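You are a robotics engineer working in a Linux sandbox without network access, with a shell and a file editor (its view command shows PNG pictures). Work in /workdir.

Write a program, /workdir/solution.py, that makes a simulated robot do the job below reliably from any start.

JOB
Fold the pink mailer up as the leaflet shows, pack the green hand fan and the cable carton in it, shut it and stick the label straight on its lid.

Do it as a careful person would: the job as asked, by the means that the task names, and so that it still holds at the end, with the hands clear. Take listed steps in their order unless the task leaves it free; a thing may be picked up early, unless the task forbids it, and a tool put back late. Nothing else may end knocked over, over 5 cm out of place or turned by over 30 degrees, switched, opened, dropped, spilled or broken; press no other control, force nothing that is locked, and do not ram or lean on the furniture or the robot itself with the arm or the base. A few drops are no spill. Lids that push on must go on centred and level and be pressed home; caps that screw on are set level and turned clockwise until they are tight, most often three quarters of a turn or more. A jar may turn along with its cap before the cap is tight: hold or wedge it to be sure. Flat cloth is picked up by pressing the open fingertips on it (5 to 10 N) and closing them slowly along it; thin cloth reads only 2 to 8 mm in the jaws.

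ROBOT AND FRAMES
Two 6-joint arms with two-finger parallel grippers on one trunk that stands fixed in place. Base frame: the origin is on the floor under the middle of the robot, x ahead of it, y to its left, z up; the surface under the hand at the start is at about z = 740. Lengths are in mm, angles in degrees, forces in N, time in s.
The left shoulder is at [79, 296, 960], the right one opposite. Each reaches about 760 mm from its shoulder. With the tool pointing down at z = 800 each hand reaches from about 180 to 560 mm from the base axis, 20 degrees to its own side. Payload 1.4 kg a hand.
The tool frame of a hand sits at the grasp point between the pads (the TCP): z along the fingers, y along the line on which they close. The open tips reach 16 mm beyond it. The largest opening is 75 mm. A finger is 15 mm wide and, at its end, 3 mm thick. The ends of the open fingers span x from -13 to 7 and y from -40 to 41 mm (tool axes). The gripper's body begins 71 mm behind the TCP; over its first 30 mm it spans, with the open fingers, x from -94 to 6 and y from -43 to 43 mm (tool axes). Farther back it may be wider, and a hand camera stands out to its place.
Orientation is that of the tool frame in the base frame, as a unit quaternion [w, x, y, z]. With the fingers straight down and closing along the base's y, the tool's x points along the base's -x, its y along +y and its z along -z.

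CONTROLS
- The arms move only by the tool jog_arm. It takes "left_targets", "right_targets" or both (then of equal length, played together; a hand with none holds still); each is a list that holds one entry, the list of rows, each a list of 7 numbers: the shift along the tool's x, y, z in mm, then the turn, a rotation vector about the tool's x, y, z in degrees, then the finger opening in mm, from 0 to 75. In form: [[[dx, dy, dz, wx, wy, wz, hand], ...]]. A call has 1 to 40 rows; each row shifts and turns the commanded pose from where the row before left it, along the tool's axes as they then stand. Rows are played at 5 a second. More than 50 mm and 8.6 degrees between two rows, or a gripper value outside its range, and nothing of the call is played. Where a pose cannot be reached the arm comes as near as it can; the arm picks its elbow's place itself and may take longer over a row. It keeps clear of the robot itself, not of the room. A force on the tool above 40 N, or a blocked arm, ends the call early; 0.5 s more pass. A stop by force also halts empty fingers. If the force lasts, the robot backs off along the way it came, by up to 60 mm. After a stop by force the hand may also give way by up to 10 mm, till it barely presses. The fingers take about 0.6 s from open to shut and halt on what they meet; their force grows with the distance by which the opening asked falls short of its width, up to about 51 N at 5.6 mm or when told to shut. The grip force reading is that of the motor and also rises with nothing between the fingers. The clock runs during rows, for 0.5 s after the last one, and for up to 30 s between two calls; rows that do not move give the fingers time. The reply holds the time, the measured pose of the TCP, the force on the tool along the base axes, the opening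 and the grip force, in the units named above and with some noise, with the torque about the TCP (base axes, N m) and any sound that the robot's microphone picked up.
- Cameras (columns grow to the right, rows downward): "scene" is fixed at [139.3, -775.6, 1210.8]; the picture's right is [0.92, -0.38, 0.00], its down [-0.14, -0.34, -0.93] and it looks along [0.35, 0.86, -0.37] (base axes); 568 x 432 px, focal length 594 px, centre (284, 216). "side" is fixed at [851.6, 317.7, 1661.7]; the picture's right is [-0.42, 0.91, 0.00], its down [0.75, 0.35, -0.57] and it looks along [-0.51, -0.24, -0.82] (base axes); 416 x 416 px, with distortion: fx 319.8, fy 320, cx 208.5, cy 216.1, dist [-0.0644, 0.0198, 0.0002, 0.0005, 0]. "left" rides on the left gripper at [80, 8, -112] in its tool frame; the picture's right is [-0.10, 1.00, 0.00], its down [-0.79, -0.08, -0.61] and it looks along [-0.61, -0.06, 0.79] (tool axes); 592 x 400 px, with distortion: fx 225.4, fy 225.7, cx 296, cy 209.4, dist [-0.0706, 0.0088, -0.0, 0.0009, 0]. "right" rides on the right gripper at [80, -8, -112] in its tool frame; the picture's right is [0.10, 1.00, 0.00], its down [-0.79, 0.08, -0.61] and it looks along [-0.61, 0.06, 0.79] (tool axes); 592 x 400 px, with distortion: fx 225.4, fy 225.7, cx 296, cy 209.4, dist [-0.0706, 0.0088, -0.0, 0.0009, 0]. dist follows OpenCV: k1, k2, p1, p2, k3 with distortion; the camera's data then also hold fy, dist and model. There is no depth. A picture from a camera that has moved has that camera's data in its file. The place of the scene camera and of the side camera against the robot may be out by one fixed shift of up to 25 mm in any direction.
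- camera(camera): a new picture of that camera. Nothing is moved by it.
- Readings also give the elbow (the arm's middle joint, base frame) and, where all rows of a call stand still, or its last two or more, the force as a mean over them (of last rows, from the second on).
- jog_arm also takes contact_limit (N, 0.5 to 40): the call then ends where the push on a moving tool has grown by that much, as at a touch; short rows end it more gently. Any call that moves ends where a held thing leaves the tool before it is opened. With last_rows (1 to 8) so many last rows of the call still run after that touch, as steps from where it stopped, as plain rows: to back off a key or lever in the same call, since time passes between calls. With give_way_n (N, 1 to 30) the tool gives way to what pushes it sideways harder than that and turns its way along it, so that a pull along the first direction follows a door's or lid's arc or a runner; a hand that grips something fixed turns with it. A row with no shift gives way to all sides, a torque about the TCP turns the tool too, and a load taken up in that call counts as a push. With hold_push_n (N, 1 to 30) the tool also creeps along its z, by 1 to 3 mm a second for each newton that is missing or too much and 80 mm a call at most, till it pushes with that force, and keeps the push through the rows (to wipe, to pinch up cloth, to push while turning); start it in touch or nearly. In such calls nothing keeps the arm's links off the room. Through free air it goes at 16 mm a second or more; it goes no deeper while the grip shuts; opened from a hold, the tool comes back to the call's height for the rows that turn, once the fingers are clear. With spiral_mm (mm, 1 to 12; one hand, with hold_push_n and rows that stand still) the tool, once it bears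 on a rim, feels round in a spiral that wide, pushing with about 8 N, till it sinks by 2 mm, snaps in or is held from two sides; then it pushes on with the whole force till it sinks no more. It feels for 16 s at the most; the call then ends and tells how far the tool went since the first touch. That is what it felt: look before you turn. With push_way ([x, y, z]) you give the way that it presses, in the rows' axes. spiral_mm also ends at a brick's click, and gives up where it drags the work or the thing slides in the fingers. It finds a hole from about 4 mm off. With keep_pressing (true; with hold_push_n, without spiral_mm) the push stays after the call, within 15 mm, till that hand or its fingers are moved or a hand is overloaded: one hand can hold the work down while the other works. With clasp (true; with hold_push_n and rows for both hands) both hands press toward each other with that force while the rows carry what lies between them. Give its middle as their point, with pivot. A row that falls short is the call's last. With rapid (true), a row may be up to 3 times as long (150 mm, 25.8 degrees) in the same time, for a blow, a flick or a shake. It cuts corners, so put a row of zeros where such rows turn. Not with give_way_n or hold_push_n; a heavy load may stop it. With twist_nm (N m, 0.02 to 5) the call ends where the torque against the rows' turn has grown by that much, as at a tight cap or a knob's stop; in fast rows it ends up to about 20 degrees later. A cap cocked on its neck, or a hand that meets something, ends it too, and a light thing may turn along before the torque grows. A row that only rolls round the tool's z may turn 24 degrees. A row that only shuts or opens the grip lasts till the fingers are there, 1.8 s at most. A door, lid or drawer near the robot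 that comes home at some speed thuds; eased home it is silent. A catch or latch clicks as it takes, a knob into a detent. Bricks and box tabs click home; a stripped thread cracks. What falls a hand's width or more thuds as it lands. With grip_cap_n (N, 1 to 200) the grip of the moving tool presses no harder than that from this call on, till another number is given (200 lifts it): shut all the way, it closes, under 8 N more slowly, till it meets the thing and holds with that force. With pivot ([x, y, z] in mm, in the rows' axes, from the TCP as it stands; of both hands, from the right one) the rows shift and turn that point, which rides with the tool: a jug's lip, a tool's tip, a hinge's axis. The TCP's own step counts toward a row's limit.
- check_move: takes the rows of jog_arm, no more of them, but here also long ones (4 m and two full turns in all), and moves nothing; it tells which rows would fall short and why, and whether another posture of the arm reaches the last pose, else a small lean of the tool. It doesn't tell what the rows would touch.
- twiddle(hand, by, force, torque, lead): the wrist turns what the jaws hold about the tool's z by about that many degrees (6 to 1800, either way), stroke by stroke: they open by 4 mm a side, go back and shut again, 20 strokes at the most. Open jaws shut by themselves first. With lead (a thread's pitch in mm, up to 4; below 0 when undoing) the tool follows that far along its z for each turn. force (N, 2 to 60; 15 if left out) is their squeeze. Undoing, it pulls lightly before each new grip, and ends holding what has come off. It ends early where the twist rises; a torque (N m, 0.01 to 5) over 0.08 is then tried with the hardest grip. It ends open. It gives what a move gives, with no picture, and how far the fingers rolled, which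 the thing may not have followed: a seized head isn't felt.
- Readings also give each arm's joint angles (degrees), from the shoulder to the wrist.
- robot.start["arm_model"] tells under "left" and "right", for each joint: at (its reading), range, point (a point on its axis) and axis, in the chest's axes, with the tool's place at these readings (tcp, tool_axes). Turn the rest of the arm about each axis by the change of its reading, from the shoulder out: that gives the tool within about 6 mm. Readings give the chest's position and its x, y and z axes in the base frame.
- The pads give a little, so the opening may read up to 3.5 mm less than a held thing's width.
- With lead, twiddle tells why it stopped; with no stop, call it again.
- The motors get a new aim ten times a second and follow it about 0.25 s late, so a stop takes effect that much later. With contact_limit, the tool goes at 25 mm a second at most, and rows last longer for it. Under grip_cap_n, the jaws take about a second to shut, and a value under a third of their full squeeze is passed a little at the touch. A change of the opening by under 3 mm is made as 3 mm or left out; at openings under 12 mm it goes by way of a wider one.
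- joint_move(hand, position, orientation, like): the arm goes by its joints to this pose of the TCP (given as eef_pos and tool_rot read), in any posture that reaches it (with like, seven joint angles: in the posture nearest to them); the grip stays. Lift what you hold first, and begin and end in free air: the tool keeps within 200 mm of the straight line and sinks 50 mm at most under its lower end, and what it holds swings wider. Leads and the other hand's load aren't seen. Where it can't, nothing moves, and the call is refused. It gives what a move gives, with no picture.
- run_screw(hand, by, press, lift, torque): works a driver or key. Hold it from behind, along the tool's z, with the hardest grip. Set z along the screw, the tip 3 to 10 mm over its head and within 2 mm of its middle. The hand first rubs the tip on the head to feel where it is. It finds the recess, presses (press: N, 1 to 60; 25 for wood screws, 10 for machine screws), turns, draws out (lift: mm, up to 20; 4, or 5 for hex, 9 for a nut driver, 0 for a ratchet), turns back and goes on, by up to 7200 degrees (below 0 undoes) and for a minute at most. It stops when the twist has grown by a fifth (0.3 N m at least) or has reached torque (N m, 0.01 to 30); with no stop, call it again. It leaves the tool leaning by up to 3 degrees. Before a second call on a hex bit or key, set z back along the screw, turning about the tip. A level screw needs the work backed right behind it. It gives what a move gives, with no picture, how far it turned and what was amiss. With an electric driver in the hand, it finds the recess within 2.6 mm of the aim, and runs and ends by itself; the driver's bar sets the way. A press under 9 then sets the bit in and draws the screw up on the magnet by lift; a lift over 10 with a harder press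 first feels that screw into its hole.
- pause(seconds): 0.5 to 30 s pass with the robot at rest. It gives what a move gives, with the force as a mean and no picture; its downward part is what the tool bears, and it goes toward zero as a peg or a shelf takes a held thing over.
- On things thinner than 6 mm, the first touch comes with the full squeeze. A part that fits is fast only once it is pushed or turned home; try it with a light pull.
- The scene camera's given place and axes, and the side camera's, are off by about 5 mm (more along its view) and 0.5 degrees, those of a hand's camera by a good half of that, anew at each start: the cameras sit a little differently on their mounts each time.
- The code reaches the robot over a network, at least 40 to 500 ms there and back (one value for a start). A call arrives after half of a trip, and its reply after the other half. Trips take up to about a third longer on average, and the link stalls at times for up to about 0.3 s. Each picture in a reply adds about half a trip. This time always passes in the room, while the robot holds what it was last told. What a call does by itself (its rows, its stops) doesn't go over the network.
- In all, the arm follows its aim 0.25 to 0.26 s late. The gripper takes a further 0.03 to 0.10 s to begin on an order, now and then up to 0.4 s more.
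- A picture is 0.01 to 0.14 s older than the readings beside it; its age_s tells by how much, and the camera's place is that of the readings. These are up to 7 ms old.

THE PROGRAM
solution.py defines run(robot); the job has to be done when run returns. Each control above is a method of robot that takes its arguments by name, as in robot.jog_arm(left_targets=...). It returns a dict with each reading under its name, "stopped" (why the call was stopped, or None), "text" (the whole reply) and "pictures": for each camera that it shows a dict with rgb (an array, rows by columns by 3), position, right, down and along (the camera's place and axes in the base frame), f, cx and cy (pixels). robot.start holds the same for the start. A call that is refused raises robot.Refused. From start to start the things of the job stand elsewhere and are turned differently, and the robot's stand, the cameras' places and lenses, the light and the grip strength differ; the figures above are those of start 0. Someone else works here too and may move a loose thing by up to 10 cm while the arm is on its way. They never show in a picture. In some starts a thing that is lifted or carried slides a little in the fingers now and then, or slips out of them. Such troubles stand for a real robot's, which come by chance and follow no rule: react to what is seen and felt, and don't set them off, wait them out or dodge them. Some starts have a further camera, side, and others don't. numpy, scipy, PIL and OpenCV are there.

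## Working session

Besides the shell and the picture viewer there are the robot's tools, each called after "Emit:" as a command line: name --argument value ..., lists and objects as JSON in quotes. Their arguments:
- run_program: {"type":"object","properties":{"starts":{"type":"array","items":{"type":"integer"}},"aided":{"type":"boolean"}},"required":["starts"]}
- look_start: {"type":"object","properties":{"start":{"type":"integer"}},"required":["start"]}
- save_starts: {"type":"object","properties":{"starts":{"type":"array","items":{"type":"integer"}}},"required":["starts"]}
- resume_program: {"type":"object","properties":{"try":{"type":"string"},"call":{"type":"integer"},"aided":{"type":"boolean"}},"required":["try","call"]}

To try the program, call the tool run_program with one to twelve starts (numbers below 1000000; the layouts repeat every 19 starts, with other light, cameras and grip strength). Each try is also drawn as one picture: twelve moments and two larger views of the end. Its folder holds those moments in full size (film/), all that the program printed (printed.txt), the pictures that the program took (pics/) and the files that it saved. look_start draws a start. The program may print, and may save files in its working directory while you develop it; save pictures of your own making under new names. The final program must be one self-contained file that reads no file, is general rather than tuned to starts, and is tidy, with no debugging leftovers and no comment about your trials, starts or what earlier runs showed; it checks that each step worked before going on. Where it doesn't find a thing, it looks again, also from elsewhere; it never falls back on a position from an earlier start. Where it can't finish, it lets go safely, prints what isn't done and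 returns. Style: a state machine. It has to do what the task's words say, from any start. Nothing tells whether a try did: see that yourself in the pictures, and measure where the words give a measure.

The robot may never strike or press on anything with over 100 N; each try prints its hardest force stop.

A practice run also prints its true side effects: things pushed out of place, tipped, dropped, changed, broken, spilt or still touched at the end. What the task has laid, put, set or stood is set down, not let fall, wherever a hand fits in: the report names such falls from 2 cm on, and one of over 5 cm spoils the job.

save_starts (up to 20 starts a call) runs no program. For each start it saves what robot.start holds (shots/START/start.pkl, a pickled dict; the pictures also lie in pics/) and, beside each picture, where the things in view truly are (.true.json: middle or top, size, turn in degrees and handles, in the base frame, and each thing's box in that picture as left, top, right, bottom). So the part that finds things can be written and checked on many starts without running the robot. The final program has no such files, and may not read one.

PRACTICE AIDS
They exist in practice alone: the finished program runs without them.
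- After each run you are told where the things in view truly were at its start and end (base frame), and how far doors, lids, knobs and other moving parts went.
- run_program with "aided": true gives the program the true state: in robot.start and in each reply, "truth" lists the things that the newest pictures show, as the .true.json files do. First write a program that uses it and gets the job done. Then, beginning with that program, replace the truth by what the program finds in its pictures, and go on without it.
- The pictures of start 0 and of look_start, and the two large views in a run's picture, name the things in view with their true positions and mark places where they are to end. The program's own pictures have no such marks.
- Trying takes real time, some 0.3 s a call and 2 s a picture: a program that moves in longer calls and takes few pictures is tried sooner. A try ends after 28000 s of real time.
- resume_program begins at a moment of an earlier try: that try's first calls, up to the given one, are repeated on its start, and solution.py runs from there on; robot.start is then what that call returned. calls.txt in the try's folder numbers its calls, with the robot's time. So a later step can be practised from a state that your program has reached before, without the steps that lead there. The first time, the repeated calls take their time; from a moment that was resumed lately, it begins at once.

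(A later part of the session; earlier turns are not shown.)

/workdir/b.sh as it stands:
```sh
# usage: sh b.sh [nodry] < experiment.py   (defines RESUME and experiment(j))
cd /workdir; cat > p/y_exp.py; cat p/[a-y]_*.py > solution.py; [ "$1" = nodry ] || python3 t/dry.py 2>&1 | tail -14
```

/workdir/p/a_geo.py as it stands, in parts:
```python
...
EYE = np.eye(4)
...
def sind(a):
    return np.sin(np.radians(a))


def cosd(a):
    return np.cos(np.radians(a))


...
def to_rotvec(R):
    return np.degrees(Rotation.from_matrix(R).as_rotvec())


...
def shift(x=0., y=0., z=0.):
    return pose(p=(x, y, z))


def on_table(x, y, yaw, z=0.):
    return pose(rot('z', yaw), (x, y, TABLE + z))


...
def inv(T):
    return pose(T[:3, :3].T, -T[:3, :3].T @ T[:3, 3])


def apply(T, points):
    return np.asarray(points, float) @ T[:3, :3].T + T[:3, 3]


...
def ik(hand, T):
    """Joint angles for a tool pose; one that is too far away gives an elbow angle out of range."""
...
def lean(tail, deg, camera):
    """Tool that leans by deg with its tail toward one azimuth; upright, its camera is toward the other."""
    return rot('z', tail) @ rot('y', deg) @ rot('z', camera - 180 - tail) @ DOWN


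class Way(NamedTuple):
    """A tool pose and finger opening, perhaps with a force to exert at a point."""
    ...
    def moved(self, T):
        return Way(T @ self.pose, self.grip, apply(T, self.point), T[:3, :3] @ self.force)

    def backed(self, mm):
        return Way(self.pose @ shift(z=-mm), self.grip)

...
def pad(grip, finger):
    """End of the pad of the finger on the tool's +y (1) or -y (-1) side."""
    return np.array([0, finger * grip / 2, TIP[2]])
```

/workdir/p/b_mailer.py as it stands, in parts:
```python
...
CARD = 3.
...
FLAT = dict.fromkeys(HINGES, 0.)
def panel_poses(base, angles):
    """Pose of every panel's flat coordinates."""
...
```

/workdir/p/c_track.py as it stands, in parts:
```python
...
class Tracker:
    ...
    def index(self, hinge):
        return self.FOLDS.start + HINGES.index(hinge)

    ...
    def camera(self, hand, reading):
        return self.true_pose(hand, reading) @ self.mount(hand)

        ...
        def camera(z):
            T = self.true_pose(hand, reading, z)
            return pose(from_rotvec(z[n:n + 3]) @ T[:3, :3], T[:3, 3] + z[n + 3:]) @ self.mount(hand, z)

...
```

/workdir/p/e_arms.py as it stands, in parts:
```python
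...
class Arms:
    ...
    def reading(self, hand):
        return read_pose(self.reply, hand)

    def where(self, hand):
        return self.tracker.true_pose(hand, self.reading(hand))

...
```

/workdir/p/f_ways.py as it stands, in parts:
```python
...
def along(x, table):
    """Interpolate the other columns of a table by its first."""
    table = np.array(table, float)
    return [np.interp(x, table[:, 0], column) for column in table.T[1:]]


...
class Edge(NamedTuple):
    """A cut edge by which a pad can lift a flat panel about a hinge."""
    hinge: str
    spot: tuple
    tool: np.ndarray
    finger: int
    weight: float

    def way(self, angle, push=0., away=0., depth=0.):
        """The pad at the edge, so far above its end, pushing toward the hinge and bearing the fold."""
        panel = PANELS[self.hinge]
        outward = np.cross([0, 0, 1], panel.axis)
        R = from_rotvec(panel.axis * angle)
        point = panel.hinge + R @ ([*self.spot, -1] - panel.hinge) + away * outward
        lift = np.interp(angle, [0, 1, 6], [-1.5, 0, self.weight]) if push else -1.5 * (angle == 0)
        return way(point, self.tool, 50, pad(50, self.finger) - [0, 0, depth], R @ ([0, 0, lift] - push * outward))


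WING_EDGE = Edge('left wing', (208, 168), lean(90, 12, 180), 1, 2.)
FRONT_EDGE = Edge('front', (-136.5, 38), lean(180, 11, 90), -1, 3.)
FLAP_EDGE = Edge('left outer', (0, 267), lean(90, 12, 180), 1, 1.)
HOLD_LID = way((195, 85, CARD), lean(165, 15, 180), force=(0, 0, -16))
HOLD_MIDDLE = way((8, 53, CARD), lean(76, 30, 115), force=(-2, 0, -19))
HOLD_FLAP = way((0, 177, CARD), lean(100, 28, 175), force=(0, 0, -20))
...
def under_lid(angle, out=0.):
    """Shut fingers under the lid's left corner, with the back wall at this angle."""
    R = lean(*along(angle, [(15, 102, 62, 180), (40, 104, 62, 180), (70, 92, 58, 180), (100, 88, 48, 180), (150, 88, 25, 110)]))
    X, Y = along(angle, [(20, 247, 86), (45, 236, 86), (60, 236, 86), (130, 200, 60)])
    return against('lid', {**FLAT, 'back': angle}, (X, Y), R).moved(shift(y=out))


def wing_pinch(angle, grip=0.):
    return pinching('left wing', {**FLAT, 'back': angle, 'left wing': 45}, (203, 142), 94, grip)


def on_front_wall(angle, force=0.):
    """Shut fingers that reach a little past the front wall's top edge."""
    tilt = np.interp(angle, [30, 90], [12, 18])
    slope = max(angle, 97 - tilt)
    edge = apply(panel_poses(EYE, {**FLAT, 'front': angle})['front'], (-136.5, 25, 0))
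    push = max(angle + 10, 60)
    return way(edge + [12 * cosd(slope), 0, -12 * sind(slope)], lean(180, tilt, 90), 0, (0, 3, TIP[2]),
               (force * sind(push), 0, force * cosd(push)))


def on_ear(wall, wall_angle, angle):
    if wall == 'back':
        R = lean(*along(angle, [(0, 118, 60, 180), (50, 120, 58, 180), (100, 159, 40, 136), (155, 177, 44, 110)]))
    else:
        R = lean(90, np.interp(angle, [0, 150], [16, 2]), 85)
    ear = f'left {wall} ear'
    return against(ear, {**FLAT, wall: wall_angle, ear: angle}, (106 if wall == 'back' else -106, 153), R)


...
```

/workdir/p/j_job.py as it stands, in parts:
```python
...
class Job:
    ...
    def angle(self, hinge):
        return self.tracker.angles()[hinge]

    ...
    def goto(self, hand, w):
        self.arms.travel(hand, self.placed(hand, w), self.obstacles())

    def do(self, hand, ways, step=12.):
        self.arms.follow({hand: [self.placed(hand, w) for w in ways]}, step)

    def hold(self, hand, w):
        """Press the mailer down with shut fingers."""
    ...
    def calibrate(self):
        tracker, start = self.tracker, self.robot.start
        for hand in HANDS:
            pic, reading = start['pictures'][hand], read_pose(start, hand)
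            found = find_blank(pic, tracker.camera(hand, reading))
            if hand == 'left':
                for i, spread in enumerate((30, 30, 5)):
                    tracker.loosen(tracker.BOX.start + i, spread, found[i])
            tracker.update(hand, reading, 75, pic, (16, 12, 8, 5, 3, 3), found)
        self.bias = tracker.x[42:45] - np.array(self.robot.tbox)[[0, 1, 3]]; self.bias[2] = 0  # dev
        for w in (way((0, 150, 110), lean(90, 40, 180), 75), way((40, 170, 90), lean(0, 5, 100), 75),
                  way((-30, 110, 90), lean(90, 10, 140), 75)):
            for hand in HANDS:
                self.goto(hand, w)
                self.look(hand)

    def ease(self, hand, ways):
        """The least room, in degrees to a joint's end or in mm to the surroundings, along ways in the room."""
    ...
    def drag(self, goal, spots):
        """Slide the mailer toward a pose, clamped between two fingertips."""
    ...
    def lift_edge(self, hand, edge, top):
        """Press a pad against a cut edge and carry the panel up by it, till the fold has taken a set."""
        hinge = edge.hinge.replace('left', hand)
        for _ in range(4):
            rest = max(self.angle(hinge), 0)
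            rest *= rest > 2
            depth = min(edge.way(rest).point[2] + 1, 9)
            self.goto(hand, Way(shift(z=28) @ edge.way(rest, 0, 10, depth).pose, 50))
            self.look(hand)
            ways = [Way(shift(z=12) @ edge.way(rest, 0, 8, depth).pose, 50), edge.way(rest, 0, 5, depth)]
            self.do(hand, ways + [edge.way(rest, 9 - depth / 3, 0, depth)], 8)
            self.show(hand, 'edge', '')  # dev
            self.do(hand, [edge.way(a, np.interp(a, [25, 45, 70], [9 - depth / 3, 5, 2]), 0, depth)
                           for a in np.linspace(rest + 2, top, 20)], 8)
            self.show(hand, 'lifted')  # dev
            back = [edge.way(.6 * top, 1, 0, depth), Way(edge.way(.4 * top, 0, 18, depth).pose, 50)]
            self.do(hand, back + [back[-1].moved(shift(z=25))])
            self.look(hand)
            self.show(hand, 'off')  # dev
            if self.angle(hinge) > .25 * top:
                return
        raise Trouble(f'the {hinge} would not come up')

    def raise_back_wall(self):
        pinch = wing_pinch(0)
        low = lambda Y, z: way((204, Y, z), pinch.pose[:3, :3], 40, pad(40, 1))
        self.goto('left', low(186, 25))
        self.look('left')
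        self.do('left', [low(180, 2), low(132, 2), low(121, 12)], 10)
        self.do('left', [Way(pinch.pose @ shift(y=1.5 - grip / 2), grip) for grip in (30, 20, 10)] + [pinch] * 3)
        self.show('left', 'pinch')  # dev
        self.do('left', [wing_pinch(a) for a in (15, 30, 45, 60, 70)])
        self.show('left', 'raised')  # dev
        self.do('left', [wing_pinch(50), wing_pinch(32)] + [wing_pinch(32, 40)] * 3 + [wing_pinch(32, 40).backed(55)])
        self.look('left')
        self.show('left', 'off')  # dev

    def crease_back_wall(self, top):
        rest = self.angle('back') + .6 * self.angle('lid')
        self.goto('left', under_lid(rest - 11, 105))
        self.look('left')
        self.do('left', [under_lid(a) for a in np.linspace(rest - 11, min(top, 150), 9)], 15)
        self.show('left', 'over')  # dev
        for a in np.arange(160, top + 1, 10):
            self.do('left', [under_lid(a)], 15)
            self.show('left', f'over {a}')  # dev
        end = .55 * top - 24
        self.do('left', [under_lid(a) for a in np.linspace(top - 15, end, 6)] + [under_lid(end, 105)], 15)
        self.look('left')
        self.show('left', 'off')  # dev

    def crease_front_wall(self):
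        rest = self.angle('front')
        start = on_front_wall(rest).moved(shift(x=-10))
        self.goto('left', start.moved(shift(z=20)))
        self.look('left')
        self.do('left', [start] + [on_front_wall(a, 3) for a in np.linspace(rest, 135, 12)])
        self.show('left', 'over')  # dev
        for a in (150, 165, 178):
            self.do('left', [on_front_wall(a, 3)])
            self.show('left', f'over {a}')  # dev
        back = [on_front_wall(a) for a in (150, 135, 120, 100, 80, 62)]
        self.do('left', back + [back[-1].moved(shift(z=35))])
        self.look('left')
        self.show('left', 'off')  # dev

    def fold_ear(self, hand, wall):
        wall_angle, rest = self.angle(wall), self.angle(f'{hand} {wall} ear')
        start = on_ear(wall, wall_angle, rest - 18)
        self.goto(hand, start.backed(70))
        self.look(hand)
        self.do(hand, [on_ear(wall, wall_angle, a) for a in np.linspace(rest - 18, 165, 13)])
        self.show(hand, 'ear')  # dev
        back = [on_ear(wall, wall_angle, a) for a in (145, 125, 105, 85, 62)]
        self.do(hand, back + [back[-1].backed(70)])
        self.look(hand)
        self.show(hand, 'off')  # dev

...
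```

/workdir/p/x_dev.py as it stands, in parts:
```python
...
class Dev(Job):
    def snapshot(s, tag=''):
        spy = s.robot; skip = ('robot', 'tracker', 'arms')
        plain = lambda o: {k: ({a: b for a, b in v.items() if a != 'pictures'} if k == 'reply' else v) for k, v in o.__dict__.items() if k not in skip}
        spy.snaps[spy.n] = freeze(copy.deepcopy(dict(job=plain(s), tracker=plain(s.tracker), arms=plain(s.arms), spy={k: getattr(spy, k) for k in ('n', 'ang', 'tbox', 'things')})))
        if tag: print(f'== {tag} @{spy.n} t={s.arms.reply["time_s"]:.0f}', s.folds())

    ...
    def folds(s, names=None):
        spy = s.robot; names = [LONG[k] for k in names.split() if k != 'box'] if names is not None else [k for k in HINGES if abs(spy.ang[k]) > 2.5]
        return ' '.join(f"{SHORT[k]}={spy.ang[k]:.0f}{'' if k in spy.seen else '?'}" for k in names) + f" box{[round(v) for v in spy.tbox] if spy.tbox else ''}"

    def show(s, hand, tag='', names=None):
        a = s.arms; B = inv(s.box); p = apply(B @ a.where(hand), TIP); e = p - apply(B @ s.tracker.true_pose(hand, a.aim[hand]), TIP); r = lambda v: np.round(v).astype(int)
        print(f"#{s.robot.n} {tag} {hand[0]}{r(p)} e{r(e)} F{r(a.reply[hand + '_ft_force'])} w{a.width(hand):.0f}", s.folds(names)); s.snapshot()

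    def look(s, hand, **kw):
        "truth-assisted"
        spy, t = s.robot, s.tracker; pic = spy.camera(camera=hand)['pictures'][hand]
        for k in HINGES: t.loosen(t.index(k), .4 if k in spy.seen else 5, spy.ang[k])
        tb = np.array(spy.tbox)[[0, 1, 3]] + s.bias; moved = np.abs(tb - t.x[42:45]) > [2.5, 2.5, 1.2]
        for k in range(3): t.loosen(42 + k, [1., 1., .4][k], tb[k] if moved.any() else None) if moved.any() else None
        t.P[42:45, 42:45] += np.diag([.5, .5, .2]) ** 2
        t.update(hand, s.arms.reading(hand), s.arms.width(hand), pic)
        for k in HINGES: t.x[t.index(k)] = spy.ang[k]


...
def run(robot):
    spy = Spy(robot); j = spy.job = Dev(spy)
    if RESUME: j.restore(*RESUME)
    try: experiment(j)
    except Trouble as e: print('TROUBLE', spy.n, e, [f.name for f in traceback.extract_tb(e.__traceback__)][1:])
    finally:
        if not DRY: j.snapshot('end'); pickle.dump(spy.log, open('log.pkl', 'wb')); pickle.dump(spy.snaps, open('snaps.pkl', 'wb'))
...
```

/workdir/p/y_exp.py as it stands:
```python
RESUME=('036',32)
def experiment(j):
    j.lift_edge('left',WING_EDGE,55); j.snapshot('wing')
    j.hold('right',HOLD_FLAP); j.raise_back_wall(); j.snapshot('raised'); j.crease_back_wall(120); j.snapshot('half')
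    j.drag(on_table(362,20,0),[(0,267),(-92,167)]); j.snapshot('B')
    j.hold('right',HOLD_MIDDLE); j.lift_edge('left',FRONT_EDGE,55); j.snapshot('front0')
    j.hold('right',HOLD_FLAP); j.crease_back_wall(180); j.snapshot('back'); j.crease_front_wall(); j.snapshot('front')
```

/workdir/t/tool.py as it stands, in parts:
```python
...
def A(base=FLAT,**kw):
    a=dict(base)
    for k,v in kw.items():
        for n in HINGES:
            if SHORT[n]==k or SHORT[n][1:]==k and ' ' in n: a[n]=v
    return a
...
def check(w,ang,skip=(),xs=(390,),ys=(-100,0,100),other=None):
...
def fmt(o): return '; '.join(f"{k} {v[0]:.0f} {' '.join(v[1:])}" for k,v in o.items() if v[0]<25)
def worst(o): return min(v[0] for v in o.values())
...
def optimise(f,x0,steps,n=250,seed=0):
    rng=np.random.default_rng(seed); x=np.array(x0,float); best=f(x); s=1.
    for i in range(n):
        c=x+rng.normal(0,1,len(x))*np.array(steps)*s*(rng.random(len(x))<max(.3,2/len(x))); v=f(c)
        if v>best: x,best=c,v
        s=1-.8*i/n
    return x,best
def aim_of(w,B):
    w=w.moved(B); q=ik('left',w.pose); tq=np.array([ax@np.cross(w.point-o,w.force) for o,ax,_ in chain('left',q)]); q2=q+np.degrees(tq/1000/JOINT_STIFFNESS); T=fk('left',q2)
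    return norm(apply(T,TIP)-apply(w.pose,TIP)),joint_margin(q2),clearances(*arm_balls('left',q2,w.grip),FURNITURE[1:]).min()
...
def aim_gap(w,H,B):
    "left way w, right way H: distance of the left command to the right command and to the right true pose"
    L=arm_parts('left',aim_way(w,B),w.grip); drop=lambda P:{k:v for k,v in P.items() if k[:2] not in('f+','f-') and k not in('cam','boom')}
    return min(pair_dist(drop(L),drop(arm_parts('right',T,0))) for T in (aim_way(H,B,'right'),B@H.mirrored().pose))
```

Emit:
resume_program --try "runs/036_start2" --call 32 --aided true

```text
start 2: the program ran to its end; ended at 205 s after 64 calls; force stops 0; side effects: mb is still touched; picture: runs/038_start2/film.png
truly, at the start (base frame, mm): pink mailer middle [318.0, -10.0, 741.0], turned -92.0 degrees; green hand fan middle [248.0, 391.0, 761.0], turned -166.0 degrees; pink mailer inside top [322.0, -10.0, 743.0], turned -92.0 degrees; cable carton middle [532.0, 304.0, 749.0], turned -173.0 degrees; label middle [503.0, -377.0, 815.0], turned -97.0 degrees; pink mailer left inner wall middle [325.0, 222.0, 741.0], turned to 0.0 degrees (shut 90.0, open 0.0); pink mailer left wall top middle [324.0, 182.0, 741.0], turned to 0.0 degrees (shut 90.0, open 0.0); pink mailer left outer wall middle [322.0, 141.0, 741.0], turned to 0.0 degrees (shut 90.0, open 0.0); pink mailer left back ear middle [420.0, 125.0, 741.0], turned to 0.0 degrees (shut 90.0, open 0.0); pink mailer right front ear middle [216.0, -144.0, 741.0], turned to -0.0 degrees (shut 90.0, open 0.0); pink mailer right outer wall middle [313.0, -160.0, 741.0], turned to -0.0 degrees (shut 90.0, open 0.0); pink mailer left front ear middle [224.0, 131.0, 741.0], turned to -0.0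 degrees (shut 90.0, open 0.0); pink mailer front wall middle [219.0, -7.0, 741.0], turned to 0.0 degrees (shut 90.0, open 0.0); pink mailer right wall top middle [312.0, -201.0, 741.0], turned to 0.0 degrees (shut 90.0, open 0.0); pink mailer right back ear middle [412.0, -150.0, 741.0], turned to 0.0 degrees (shut 90.0, open 0.0); pink mailer right inner wall middle [311.0, -242.0, 741.0], turned to 0.0 degrees (shut 90.0, open 0.0)
truly, at the end (base frame, mm): pink mailer middle [377.0, 17.0, 741.0], turned -93.0 degrees; green hand fan middle [248.0, 391.0, 761.0], turned -166.0 degrees; pink mailer inside top [381.0, 17.0, 743.0], turned -93.0 degrees; cable carton middle [532.0, 304.0, 749.0], turned -173.0 degrees; label middle [503.0, -377.0, 815.0], turned -97.0 degrees; pink mailer front wall middle [279.0, 22.0, 741.0], turned to 0.0 degrees (shut 90.0, open 0.0); pink mailer right outer wall middle [369.0, -134.0, 741.0], turned to 0.0 degrees (shut 90.0, open 0.0); pink mailer back wall middle [476.0, 11.0, 743.0], turned to 2.7 degrees (shut 90.0, open 0.0); pink mailer right back ear middle [467.0, -126.0, 744.0], turned to 1.1 degrees (shut 90.0, open 0.0); pink mailer left front ear middle [288.0, 160.0, 742.0], turned to 0.0 degrees (shut 90.0, open 0.0); pink mailer right wall top middle [367.0, -175.0, 742.0], turned to 0.3 degrees (shut 90.0, open 0.0); pink mailer right front ear middle [272.0, -115.0, 742.0], turned to 1.1 degrees (shut 90.0, open 0.0); pink mailer right inner wall middle [364.0, -215.0, 742.0], turned to 0.3 degrees (shut 90.0, open 0.0); pink mailer left outer wall middle [386.0, 168.0, 742.0], turned to 0.1 degrees (shut 90.0, open 0.0); pink mailer lid middle [573.0, 6.0, 744.0], turned to -3.4 degrees (shut 90.0, open 0.0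); pink mailer right lid wing middle [566.0, -124.0, 745.0], turned to 0.7 degrees (shut 90.0, open 0.0)
truly, parts that move: pink mailer left inner wall turns from 90 (shut) to 0 (open) degrees: 0 at the start, 0 to 0.3 on the way, 0.3 at the end; pink mailer left wall top turns from 90 (shut) to 0 (open) degrees: 0 at the start, -0.1 to 0.3 on the way, 0.2 at the end; pink mailer left outer wall turns from 90 (shut) to 0 (open) degrees: 0 at the start, 0 to 0.2 on the way, 0.1 at the end; pink mailer left back ear turns from 90 (shut) to 0 (open) degrees: 0 at the start, 0 to 0 on the way, 0 at the end; pink mailer right front ear turns from 90 (shut) to 0 (open) degrees: -0 at the start, -0 to 1.4 on the way, 1.1 at the end; pink mailer right outer wall turns from 90 (shut) to 0 (open) degrees: -0 at the start, -0.1 to 1.4 on the way, 0 at the end; pink mailer left front ear turns from 90 (shut) to 0 (open) degrees: -0 at the start, -0 to -0 on the way, 0 at the end; pink mailer front wall turns from 90 (shut) to 0 (open) degrees: 0 at the start, 0 to 0 on the way, 0 at the end
] e[ 5 19 -1] F[-4  3  0] w50 Lwin=50 box[328, 9, 742, -1, 0]
#44 off l[205 158  52] e[-2 -1 -3] F[ 0  0 -1] w50 Lwin=22 box[328, 9, 742, -1, 0]
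== wing @44 t=83 Lwin=22 box[328, 9, 742, -1, 0]
#47 hold r[   0 -180    1] e[33 32 29] F[ 0  1 18] w0  box[328, 9, 742, -1, 0]
#51 pinch l[201 117  21] e[-3 -2  2] F[-1  0  0] w2 Lwin=43 box[328, 9, 744, -1, 1]
#52 raised l[ 91 121 133] e[-3  2 -8] F[2 0 0] w2 back=56 lid=12 Lwin=41 box[314, 10, 744, 3, 1]
#54 off l[168 150 120] e[-1  1 -2] F[5 1 0] w40 back=56? Lwin=22 box[319, 9, 741, 2, 0]
== raised @54 t=108 back=56? Lwin=22 box[319, 9, 741, 2, 0]
#57 over l[ -3  64 131] e[0 1 1] F[ 5  0 -1] w0 back=18 Lwin=22? box[319, 9, 741, 2, 0]
#59 off l[203 193 105] e[-1  1  0] F[-2 -2  1] w0 back=18 Lwin=22 box[319, 9, 741, 2, 0]
== half @59 t=123 back=18 Lwin=22 box[319, 9, 741, 2, 0]
ease [[44, 49], [16, 19]]
lag [array([17.9,  6.7]), array([21.5,  2.1])]  box[351, 12, 762, -1, 20]
lag [array([-1.6,  2.3]), array([-1.6, -3. ])]  box[372, 17, 762, 0, 19]
#70 drag l[  2 276  35] e[-1 -2 -2] F[-2  0 -1] w0  box[374, 17, 762, 0, 19]
== B @70 t=140 back=18? Lwin=22? box[374, 17, 762, 0, 19]
#72 hold r[  3 -55   1] e[46 48 45] F[ 3  2 17] w0  box[370, 17, 741, 0, 0]
#75 edge l[-106   39    7] e[-41  16 -11] F[-9  2  1] w51  box[371, 17, 741, 0, 0]
#76 lifted l[-57  32  71] e[ 0  1 -1] F[-1  0  0] w50 back=3 lid=-4 Lwin=22? box[372, 17, 741, -1, 0]
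#78 off l[-127   39   55] e[ 0  3 -2] F[-1  0  0] w50 back=3 lid=-4 Lwin=22? box[372, 17, 741, -1, 0]
#81 edge l[-106   39    7] e[-42  17 -12] F[-9  2  2] w51  box[372, 17, 741, -1, 0]
#82 lifted l[-59  32  71] e[-2  1 -1] F[0 0 0] w50 back=3 lid=-3 Lwin=22? box[375, 17, 741, -2, 0]
#84 off l[-128   37   56] e[ 0  2 -1] F[ 0  0 -1] w50 back=3 lid=-3 Lwin=22? box[375, 17, 741, -2, 0]
#87 edge l[-106   41    7] e[-43  19 -12] F[-9  2  1] w51  box[375, 17, 741, -2, 0]
#88 lifted l[-58  31  72] e[-2  1 -1] F[ 0 -1  0] w50 back=3 lid=-3 Lwin=22? box[376, 17, 741, -3, 0]
#90 off l[-126   39   56] e[ 0  2 -1] F[-1  0 -1] w50 back=3 lid=-3 Lwin=22? box[376, 17, 741, -3, 0]
#93 edge l[-106   39    7] e[-44  17 -13] F[-9  1  3] w51  box[376, 17, 741, -3, 0]
#94 lifted l[-59  32  70] e[-2  1 -2] F[-2  2  0] w50 back=3 lid=-3 Lwin=22? box[377, 17, 741, -3, 0]
#96 off l[-126   40   55] e[ 0  3 -2] F[ 0  1 -1] w50 back=3 lid=-3 Lwin=22? box[377, 17, 741, -3, 0]
TROUBLE 96 the front would not come up ['experiment', 'lift_edge']
== end @96 t=204 back=3 lid=-3 Lwin=22? box[377, 17, 741, -3, 0]
```

```bash
cd /workdir && head -8 runs/038_start2/printed.txt; sh b.sh nodry <<'E'
RESUME=('038',72)
def experiment(j):
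    edge=FRONT_EDGE; hand='left'
    j.goto(hand, Way(shift(z=28) @ edge.way(0, away=8).pose, 50)); j.look(hand)
    def rep(a):
        j.robot.camera(camera=hand); j.show(hand,str(a),'front'); T=inv(j.box)@j.arms.where(hand); print('   dq',(ik(hand,j.arms.reading(hand))-ik(hand,j.arms.aim[hand])).round(1), apply(T,pad(50,-1)).round(), edge.way(a).point.round(), to_rotvec(T[:3,:3]@edge.tool.T))
    j.do(hand, [Way(shift(z=12) @ edge.way(0, away=6).pose, 50), edge.way(0, away=5)], 8); rep(0)
    for a,p in ((0,4),(0,9),(2,9),(4,9),(8,9)):
        j.do(hand,[edge.way(a,p)],8); rep(a)
E
```

```text
#35 edge l[208 135   8] e[ 5 45 -2] F[6 7 3] w51  box[328, 10, 742, 0, 0]
#36 lifted l[205  97  58] e[0 1 2] F[-7  3  0] w50  box[328, 9, 742, 0, 0]
#38 off l[202 159  50] e[-4  0 -5] F[-1  0  0] w50  box[328, 9, 742, 0, 0]
#41 edge l[208 136   8] e[ 5 47 -2] F[-6  8  0] w51  box[328, 9, 742, -1, 0]
#42 lifted l[210 114  55] e[ 5 19 -1] F[-4  3  0] w50 Lwin=50 box[328, 9, 742, -1, 0]
#44 off l[205 158  52] e[-2 -1 -3] F[ 0  0 -1] w50 Lwin=22 box[328, 9, 742, -1, 0]
== wing @44 t=83 Lwin=22 box[328, 9, 742, -1, 0]
#47 hold r[   0 -180    1] e[33 32 29] F[ 0  1 18] w0  box[328, 9, 742, -1, 0]
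```

Emit:
resume_program --try "runs/038_start2" --call 72 --aided true

```text
start 2: the program ran to its end; ended at 164 s after 14 calls; force stops 0; side effects: mb is still touched; mb front is still touched; picture: runs/039_start2/film.png
truly, at the start (base frame, mm): pink mailer middle [318.0, -10.0, 741.0], turned -92.0 degrees; green hand fan middle [248.0, 391.0, 761.0], turned -166.0 degrees; pink mailer inside top [322.0, -10.0, 743.0], turned -92.0 degrees; cable carton middle [532.0, 304.0, 749.0], turned -173.0 degrees; label middle [503.0, -377.0, 815.0], turned -97.0 degrees; pink mailer left inner wall middle [325.0, 222.0, 741.0], turned to 0.0 degrees (shut 90.0, open 0.0); pink mailer left wall top middle [324.0, 182.0, 741.0], turned to 0.0 degrees (shut 90.0, open 0.0); pink mailer left outer wall middle [322.0, 141.0, 741.0], turned to 0.0 degrees (shut 90.0, open 0.0); pink mailer left back ear middle [420.0, 125.0, 741.0], turned to 0.0 degrees (shut 90.0, open 0.0); pink mailer right front ear middle [216.0, -144.0, 741.0], turned to -0.0 degrees (shut 90.0, open 0.0); pink mailer right outer wall middle [313.0, -160.0, 741.0], turned to -0.0 degrees (shut 90.0, open 0.0); pink mailer left front ear middle [224.0, 131.0, 741.0], turned to -0.0 degrees (shut 90.0, open 0.0); pink mailer front wall middle [219.0, -7.0, 741.0], turned to 0.0 degrees (shut 90.0, open 0.0); pink mailer right wall top middle [312.0, -201.0, 741.0], turned to 0.0 degrees (shut 90.0, open 0.0); pink mailer right back ear middle [412.0, -150.0, 741.0], turned to 0.0 degrees (shut 90.0, open 0.0); pink mailer right inner wall middle [311.0, -242.0, 741.0], turned to 0.0 degrees (shut 90.0, open 0.0)
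truly, at the end (base frame, mm): pink mailer middle [371.0, 17.0, 741.0], turned -91.0 degrees; green hand fan middle [248.0, 391.0, 761.0], turned -166.0 degrees; pink mailer inside top [375.0, 17.0, 743.0], turned -91.0 degrees; cable carton middle [532.0, 304.0, 749.0], turned -173.0 degrees; label middle [503.0, -377.0, 815.0], turned -97.0 degrees; pink mailer front wall middle [273.0, 18.0, 745.0], turned to 5.3 degrees (shut 90.0, open 0.0); pink mailer right outer wall middle [370.0, -134.0, 742.0], turned to 0.0 degrees (shut 90.0, open 0.0); pink mailer left front ear middle [275.0, 155.0, 745.0], turned to -0.0 degrees (shut 90.0, open 0.0); pink mailer back wall middle [471.0, 16.0, 743.0], turned to 2.9 degrees (shut 90.0, open 0.0); pink mailer right back ear middle [468.0, -122.0, 744.0], turned to 1.3 degrees (shut 90.0, open 0.0); pink mailer right wall top middle [370.0, -175.0, 742.0], turned to 0.4 degrees (shut 90.0, open 0.0); pink mailer right front ear middle [273.0, -120.0, 745.0], turned to 1.2 degrees (shut 90.0, open 0.0); pink mailer left outer wall middle [373.0, 168.0, 742.0], turned to 0.0 degrees (shut 90.0, open 0.0); pink mailer right inner wall middle [369.0, -215.0, 742.0], turned to 0.4 degrees (shut 90.0, open 0.0); pink mailer left wall top middle [373.0, 208.0, 742.0], turned to 0.3 degrees (shut 90.0, open 0.0); pink mailer lid middle [568.0, 15.0, 744.0], turned to -3.6 degrees (shut 90.0, open 0.0)
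truly, parts that move: pink mailer left inner wall turns from 90 (shut) to 0 (open) degrees: 0 at the start, 0 to 0.3 on the way, 0.3 at the end; pink mailer left wall top turns from 90 (shut) to 0 (open) degrees: 0 at the start, -0.1 to 0.3 on the way, 0.3 at the end; pink mailer left outer wall turns from 90 (shut) to 0 (open) degrees: 0 at the start, 0 to 0.1 on the way, 0 at the end; pink mailer left back ear turns from 90 (shut) to 0 (open) degrees: 0 at the start, 0 to 0 on the way, 0 at the end; pink mailer right front ear turns from 90 (shut) to 0 (open) degrees: -0 at the start, -0 to 1.4 on the way, 1.2 at the end; pink mailer right outer wall turns from 90 (shut) to 0 (open) degrees: -0 at the start, -0.1 to 1.4 on the way, 0 at the end; pink mailer left front ear turns from 90 (shut) to 0 (open) degrees: -0 at the start, -0 to -0 on the way, -0 at the end; pink mailer front wall turns from 90 (shut) to 0 (open) degrees: 0 at the start, 0 to 5.3 on the way, 5.3 at the end
#76 0 l[-118   37    5] e[ 0 -3  3] F[ 1 -1  6] w50 front=0 box[370, 17, 741, 0, 0]
   dq [ 0.1 -0.6 -0.2  0.3 -0.3  0.3] [-143.   36.    1.] [-136.   38.   -1.] [-0.4  0.3  0.2]
#78 0 l[-109   38    7] e[-17   6  -1] F[-4  2  2] w51 front=0 box[370, 17, 741, 0, 0]
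   dq [ 0.9 -0.5  0.7  2.6 -2.2  1.3] [-133.   38.    1.] [-136.   38.   -1.] [-0.1 -1.4  0.4]
#80 0 l[-106   39    7] e[-41  16 -12] F[-9  1  2] w51 front=0 box[370, 17, 741, 0, 0]
   dq [ 1.5 -0.1  1.3  6.3 -6.5  2.1] [-131.   39.    2.] [-136.   38.   -1.] [ 0.2 -1.6  0.2]
#82 2 l[-106   39    8] e[-42  18 -16] F[-7  0 -1] w51 front=0 box[371, 17, 741, 0, 0]
   dq [ 1.4  0.7  1.5  5.7 -6.7  2. ] [-130.   39.    2.] [-137.   38.    2.] [ 0.2 -1.6  0.2]
#84 4 l[-105   40   10] e[-43  19 -19] F[-6  0 -2] w51 front=1 box[371, 17, 741, 0, 0]
   dq [ 1.4  1.   1.7  5.6 -6.7  2. ] [-130.   40.    4.] [-136.   38.    4.] [ 0.3 -1.7  0.2]
#86 8 l[-104   40   15] e[-44  20 -20] F[-8  0 -3] w51 front=5 box[371, 17, 741, -1, 0]
   dq [ 1.4  1.   2.   5.6 -6.9  2. ] [-129.   40.    9.] [-136.   38.    9.] [ 0.2 -1.8  0.2]
== end @86 t=163 front=5 back=3 lid=-4 Lwin=22? box[371, 17, 741, -1, 0]
```

```bash
cd /workdir && sh b.sh nodry <<'E'
RESUME=('038',72)
def experiment(j):
    hand='left'
    j.goto(hand, Way(shift(z=28) @ FRONT_EDGE.way(0, away=8).pose, 50)); j.look(hand)
    for down,sep,tilt,push in ((1.5,0,11,9),(1.5,1,11,9),(4,0,11,9),(4,1,11,9),(4,1,11,6),(4,1,5,9),(4,1,18,9),(4,1,11,4.5),(6,1,11,9),(4,1,0,9),(4,0,11,6),(4,1,11,9)):
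        edge=FRONT_EDGE._replace(tool=lean(180,tilt,90))
        W=lambda w,f:w._replace(force=np.array(f,float))
        ways=[Way(shift(z=12) @ edge.way(0, away=7).pose, 50), W(edge.way(0, away=4),(0,0,-down)), W(edge.way(0),(push,0,-down))]
        if sep: j.do(hand,ways[:2],8); j.do(hand,ways[2:],8)
        else: j.do(hand,ways,8)
        p=apply(inv(j.box)@j.arms.where(hand),pad(50,-1))
        j.do(hand,[edge.way(a,push) for a in (2,5,8,10)],8)
        print(down,sep,tilt,push,p.round(1),apply(inv(j.box)@j.arms.where(hand),pad(50,-1)).round(1),j.folds('front'))
        j.do(hand,[edge.way(4,2),Way(shift(z=12) @ edge.way(0, away=9).pose, 50)],10)
E
```

```text
(no output)
```

Emit:
resume_program --try "runs/038_start2" --call 72 --aided true

```text
start 2: the program ran to its end; ended at 248 s after 47 calls; force stops 0; side effects: mb is still touched; picture: runs/040_start2/film.png
truly, at the start (base frame, mm): pink mailer middle [318.0, -10.0, 741.0], turned -92.0 degrees; green hand fan middle [248.0, 391.0, 761.0], turned -166.0 degrees; pink mailer inside top [322.0, -10.0, 743.0], turned -92.0 degrees; cable carton middle [532.0, 304.0, 749.0], turned -173.0 degrees; label middle [503.0, -377.0, 815.0], turned -97.0 degrees; pink mailer left inner wall middle [325.0, 222.0, 741.0], turned to 0.0 degrees (shut 90.0, open 0.0); pink mailer left wall top middle [324.0, 182.0, 741.0], turned to 0.0 degrees (shut 90.0, open 0.0); pink mailer left outer wall middle [322.0, 141.0, 741.0], turned to 0.0 degrees (shut 90.0, open 0.0); pink mailer left back ear middle [420.0, 125.0, 741.0], turned to 0.0 degrees (shut 90.0, open 0.0); pink mailer right front ear middle [216.0, -144.0, 741.0], turned to -0.0 degrees (shut 90.0, open 0.0); pink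 mailer right outer wall middle [313.0, -160.0, 741.0], turned to -0.0 degrees (shut 90.0, open 0.0); pink mailer left front ear middle [224.0, 131.0, 741.0], turned to -0.0 degrees (shut 90.0, open 0.0); pink mailer front wall middle [219.0, -7.0, 741.0], turned to 0.0 degrees (shut 90.0, open 0.0); pink mailer right wall top middle [312.0, -201.0, 741.0], turned to 0.0 degrees (shut 90.0, open 0.0); pink mailer right back ear middle [412.0, -150.0, 741.0], turned to 0.0 degrees (shut 90.0, open 0.0); pink mailer right inner wall middle [311.0, -242.0, 741.0], turned to 0.0 degrees (shut 90.0, open 0.0)
truly, at the end (base frame, mm): pink mailer middle [374.0, 17.0, 741.0], turned -92.0 degrees; green hand fan middle [248.0, 391.0, 761.0], turned -166.0 degrees; pink mailer inside top [378.0, 16.0, 743.0], turned -92.0 degrees; cable carton middle [532.0, 304.0, 749.0], turned -173.0 degrees; label middle [503.0, -377.0, 815.0], turned -97.0 degrees; pink mailer front wall middle [276.0, 20.0, 742.0], turned to 0.5 degrees (shut 90.0, open 0.0); pink mailer right outer wall middle [369.0, -134.0, 741.0], turned to 0.0 degrees (shut 90.0, open 0.0); pink mailer back wall middle [473.0, 13.0, 743.0], turned to 2.8 degrees (shut 90.0, open 0.0); pink mailer left front ear middle [282.0, 158.0, 742.0], turned to 0.0 degrees (shut 90.0, open 0.0); pink mailer right back ear middle [467.0, -125.0, 744.0], turned to 1.1 degrees (shut 90.0, open 0.0); pink mailer right wall top middle [368.0, -175.0, 742.0], turned to 0.3 degrees (shut 90.0, open 0.0); pink mailer right front ear middle [272.0, -118.0, 742.0], turned to 1.1 degrees (shut 90.0, open 0.0); pink mailer right inner wall middle [366.0, -215.0, 742.0], turned to 0.3 degrees (shut 90.0, open 0.0); pink mailer left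 outer wall middle [380.0, 167.0, 742.0], turned to 0.1 degrees (shut 90.0, open 0.0); pink mailer lid middle [571.0, 10.0, 744.0], turned to -3.4 degrees (shut 90.0, open 0.0); pink mailer right lid wing middle [566.0, -121.0, 745.0], turned to 0.7 degrees (shut 90.0, open 0.0)
truly, parts that move: pink mailer left inner wall turns from 90 (shut) to 0 (open) degrees: 0 at the start, 0 to 0.3 on the way, 0.3 at the end; pink mailer left wall top turns from 90 (shut) to 0 (open) degrees: 0 at the start, 0 to 0.3 on the way, 0.2 at the end; pink mailer left outer wall turns from 90 (shut) to 0 (open) degrees: 0 at the start, 0 to 0.1 on the way, 0.1 at the end; pink mailer left back ear turns from 90 (shut) to 0 (open) degrees: 0 at the start, 0 to 0 on the way, 0 at the end; pink mailer right front ear turns from 90 (shut) to 0 (open) degrees: -0 at the start, -0 to 1.3 on the way, 1.1 at the end; pink mailer right outer wall turns from 90 (shut) to 0 (open) degrees: -0 at the start, -0 to 0.1 on the way, 0 at the end; pink mailer left front ear turns from 90 (shut) to 0 (open) degrees: -0 at the start, -0 to -0 on the way, 0 at the end; pink mailer front wall turns from 90 (shut) to 0 (open) degrees: 0 at the start, 0 to 7.5 on the way, 0.5 at the end
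1.5 0 11 9 [-130.7   38.2    1.7] [-128.1   40.    11.8] front=7 box[372, 17, 741, -1, 0]
1.5 1 11 9 [-128.6   40.3    1.5] [-127.5   40.9    9.6] front=6 box[372, 17, 741, -1, 0]
4 0 11 9 [-128.3   40.2    0.8] [-126.1   40.7   10.2] front=6 box[373, 17, 741, -1, 0]
4 1 11 9 [-127.1   41.1    1.2] [-125.9   40.8   11.7] front=7 box[374, 17, 741, -1, 0]
4 1 11 6 [-128.5   40.2    0.9] [-127.1   40.5   11.1] front=7 box[374, 17, 741, -2, 0]
4 1 5 9 [-126.4   41.6    1. ] [-125.8   41.7    9.2] front=6 box[374, 17, 741, -2, 0]
4 1 18 9 [-127.    39.6    2. ] [-125.2   39.9   12. ] front=7 box[374, 17, 741, -2, 0]
4 1 11 4.5 [-128.4   37.7    0.7] [-111.4   27.8   19.2] front=1 box[374, 17, 741, -2, 0]
6 1 11 9 [-126.5   41.6    0.8] [-125.2   41.6   11.1] front=8 box[374, 17, 741, -2, 0]
4 1 0 9 [-126.1   40.4    0.9] [-124.8   40.3    9.2] front=5 box[374, 17, 741, -2, 0]
4 0 11 6 [-127.5   38.9    1. ] [-106.7   27.    20.3] front=0 box[374, 17, 741, -2, 0]
4 1 11 9 [-126.4   41.     1.1] [-125.1   40.8   10.4] front=7 box[374, 17, 741, -2, 0]
== end @119 t=248 back=3 lid=-3 Lwin=22? box[374, 17, 741, -2, 0]
```

```bash
cd /workdir/t && cat > o4.py <<'E'
from tool import *
back=float(sys.argv[1])
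def mk(x): return way((x[0],x[1],CARD),lean(x[2],x[3],x[4]),force=(-5,0,-24))
def f(x,v=0):
    H=mk(x); E=FRONT_EDGE._replace(spot=(-136.5,x[5]),tool=lean(180,10,90)); o=[check(H,A(back=back,lid=5,win=20),skip=('base',),ys=(-50,0),xs=(365,))]
    o+=[check(E.way(a),A(front=a),skip=('front',),other=H,ys=(25,),xs=(365,)) for a in (22,)]
    am=np.array([aim_of(H,on_table(365,y,0)) for y in (-50,0)]); g=min(aim_gap(E.way(22,13),H,on_table(365,y,0)) for y in (0,50))
    if v: [print(fmt(k)) for k in o]; print(am.ravel(),g)
    return 3*min(12,g[0]-14,am[:,1:].min(),*[worst({k:(w[0]*(2 if k=='table' else 1),) for k,w in k_.items()}) for k_ in o])-.25*abs(x[1]+x[5])-.3*max(am[:,0].max()-90,0)-max(abs(x[0])-50,0)-max(22-abs(x[5]),0)-max(abs(x[5])-100,0)
for x0 in ((10,50,75,28,115,30),(20,-30,70,25,100,90),(20,90,70,25,100,-25)):
    x,b=optimise(f,x0,(15,12,20,6,25,15),220); print(back,x,round(b)); f(x,1)
E
(python3 o4.py 52 > /tmp/a1 &  python3 o4.py 20 > /tmp/a2; wait); cat /tmp/a1 /tmp/a2
```

```text
52.0 [ -2.7  76.8  64.   24.5 121.1  24.3] 10
card 13 rail lid

[ 93.5  46.8 140.3  83.4  48.8 140.6] (np.float64(26.315297167806968), 'yawm', 'fore')
52.0 [ -5.7  15.   48.1  25.  109.5  93.8] 0
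card 11 yawm lid
card 9 f-0 Lfe
[ 94.4  33.6 175.8  83.5  38.5 176. ] (np.float64(23.834052386545714), 'yawm', 'fore')
52.0 [ 24.3  78.1  55.9  17.5 101.2 -56.5] 29
card 12 yawm lid

[ 93.   38.1 188.2  85.4  41.4 185.1] (np.float64(25.805187052853025), 'pitch', 'fore')
20.0 [ 18.5  11.9  51.2  39.8 123.4  23.4] 21
lim 24 q3 y-50; table 21 f+1; card 17 rail lid

[109.3  26.9 183.1  97.6  31.3 204.9] (np.float64(26.228604482284947), 'yawm', 'fore')
20.0 [-16.1   1.   43.3  23.4 168.4  74.4] 14
table 21 f+1; card 15 rail back
hand 19 rail cam
[100.1  31.8 122.1  88.1  37.9 121.4] (np.float64(26.250897958839055), 'yawm', 'fore')
20.0 [ 21.7  76.4  42.5  23.6 127.4 -76.7] 36
card 22 f+0 back
card 18 f-0 Rfe
[ 82.7  30.4 189.6  73.6  34.5 189.9] (np.float64(32.34936973776265), 'pitch', 'fore')
```

```bash
cd /workdir && python3 - <<'E'
s=open('p/f_ways.py').read()
s=s.replace("FRONT_EDGE = Edge('front', (-136.5, 38), lean(180, 11, 90), -1, 3.)","FRONT_EDGE = Edge('front', (-136.5, -57), lean(180, 10, 90), -1, 2.8, 13)")
s=s.replace("WING_EDGE = Edge('left wing', (208, 168), lean(90, 12, 180), 1, 2.)","WING_EDGE = Edge('left wing', (208, 168), lean(90, 12, 180), 1, 1.6, 11)")
s=s.replace("FLAP_EDGE = Edge('left outer', (0, 267), lean(90, 12, 180), 1, 1.)","FLAP_EDGE = Edge('left outer', (0, 267), lean(90, 12, 180), 1, 1., 8)")
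s=s.replace("    weight: float\n","    weight: float\n    push: float\n")
s=s.replace("[-1.5, 0, self.weight]) if push else -1.5 * (angle == 0)","[-3, 0, self.weight]) if push else -3 * (angle == 0)")
s=s.replace("HOLD_MIDDLE = way((8, 53, CARD), lean(76, 30, 115), force=(-2, 0, -19))","HOLD_MIDDLE = way((22, 78, CARD), lean(56, 18, 101), force=(-5, 0, -24))")
s=s.replace("lean(165, 15, 180), force=(0, 0, -16))","lean(165, 15, 180), force=(0, -4, -20))")
a=s.index('def on_front_wall('); b=s.index('def on_ear(')
s=s[:a]+'''def on_front_wall(angle, force=0.):
    """The outer pad reaches a little past the front wall's top edge."""
    tilt, grip, Y = along(angle, [(30, 10, 50, -50), (100, 18, 30, -50)])
    slope = max(angle, 90 - tilt)
    edge = apply(panel_poses(EYE, {**FLAT, 'front': angle})['front'], (-136.5, Y, 0))
    push = max(angle + 10, 55)
    return way(edge + [11 * cosd(slope), 0, -11 * sind(slope)], lean(180, tilt, 90), grip, pad(grip, -1),
               (force * sind(push), 0, force * cosd(push)))


'''+s[b:]
open('p/f_ways.py','w').write(s)
s=open('p/j_job.py').read()
s=s.replace('''            self.do(hand, ways + [edge.way(rest, 9 - depth / 3, 0, depth)], 8)
''','''            push = edge.push * (1 - depth / 20)
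            self.do(hand, ways, 8)
            self.do(hand, [edge.way(rest, push, 0, depth)], 8)
''')
s=s.replace('''edge.way(a, np.interp(a, [25, 45, 70], [9 - depth / 3, 5, 2]), 0, depth)
                           for a in np.linspace(rest + 2, top, 20)], 8)''','''edge.way(a, push * np.interp(a, [25, 70], [1, .45]), 0, depth)
                           for a in np.arange(rest + 2, top + 1, 2.5)], 8)''')
s=s.replace('''back = [edge.way(.6 * top, 1, 0, depth), Way(edge.way(.4 * top, 0, 18, depth).pose, 50)]''','''back = [edge.way(.5 * top, .4 * push, 0, depth), Way(edge.way(.35 * top, 0, 14, depth).pose, 50)]''')
s=s.replace('''            self.look(hand)
            self.show(hand, 'off')  # dev
            if self.angle(hinge) > .25 * top:''','''            self.look(hand, hinge)
            self.show(hand, 'off')  # dev
            if self.angle(hinge) > .4 * (top - 12):''')
s=s.replace('''wing_pinch(32, 40).backed(55)])
        self.look('left')''','''wing_pinch(32, 40).backed(55)])
        self.look('left', 'back', 'lid')''')
s=s.replace('''[under_lid(end, 105)], 15)
        self.look('left')''','''[under_lid(end, 105)], 15)
        self.look('left', 'back', 'lid')''')
s=s.replace('''back + [back[-1].moved(shift(z=35))])
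        self.look('left')''','''back + [back[-1].moved(shift(z=35))])
        self.look('left', 'front')''')
s=s.replace("[on_front_wall(a, 3) for a in np.linspace(rest, 135, 12)]","[on_front_wall(a, np.interp(a, [30, 60], [4.5, 3])) for a in np.linspace(rest, 135, 14)]")
s=s.replace('''back + [back[-1].backed(70)])
        self.look(hand)''','''back + [back[-1].backed(70)])
        self.look(hand, f'{hand} {wall} ear', wall)''')
open('p/j_job.py','w').write(s)
s=open('p/x_dev.py').read()
s=s.replace('''    def look(s, hand, **kw):
        "truth-assisted"
        spy, t = s.robot, s.tracker; pic = spy.camera(camera=hand)['pictures'][hand]
''','''    def look(s, hand, *need):
        "truth-assisted"
        spy, t = s.robot, s.tracker; pic = spy.camera(camera=hand)['pictures'][hand]
        for cam in ('scene', 'side'):
            if {'box', *need} - spy.seen: seen = spy.seen; spy.camera(camera=cam); spy.seen |= seen
''')
open('p/x_dev.py','w').write(s)
E
cat > tmp/e.py <<'E'
RESUME=('038',54)
def experiment(j):
    j.look('left','back','lid'); j.crease_back_wall(115); j.snapshot('half')
    j.drag(on_table(362,20,0),[(0,267),(-92,167)]); j.snapshot('B')
    j.hold('right',HOLD_MIDDLE); j.lift_edge('left',FRONT_EDGE,32); j.snapshot('front0')
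    j.hold('right',HOLD_FLAP); j.crease_back_wall(180); j.snapshot('back'); j.crease_front_wall(); j.snapshot('front')
E
sed -i "s/^    if RESUME: j.restore(\*RESUME)/    if RESUME: j.restore(*RESUME); j.holding = {h: w and next(v for k, v in globals().items() if k.startswith('HOLD_') and norm(v.point - w.point) < 25) for h, w in j.holding.items()}/" p/x_dev.py
sh b.sh < tmp/e.py
```

```text
ease [[44, 49], [15, 19]]
lag [array([0., 0.]), array([0., 0.])]  box[319, 9, 741, 2, 0]
slow plan 4 s crease_back_wall
slow plan 4 s crease_front_wall
dry done, t=94
'let_go' table -1 r f-1
```

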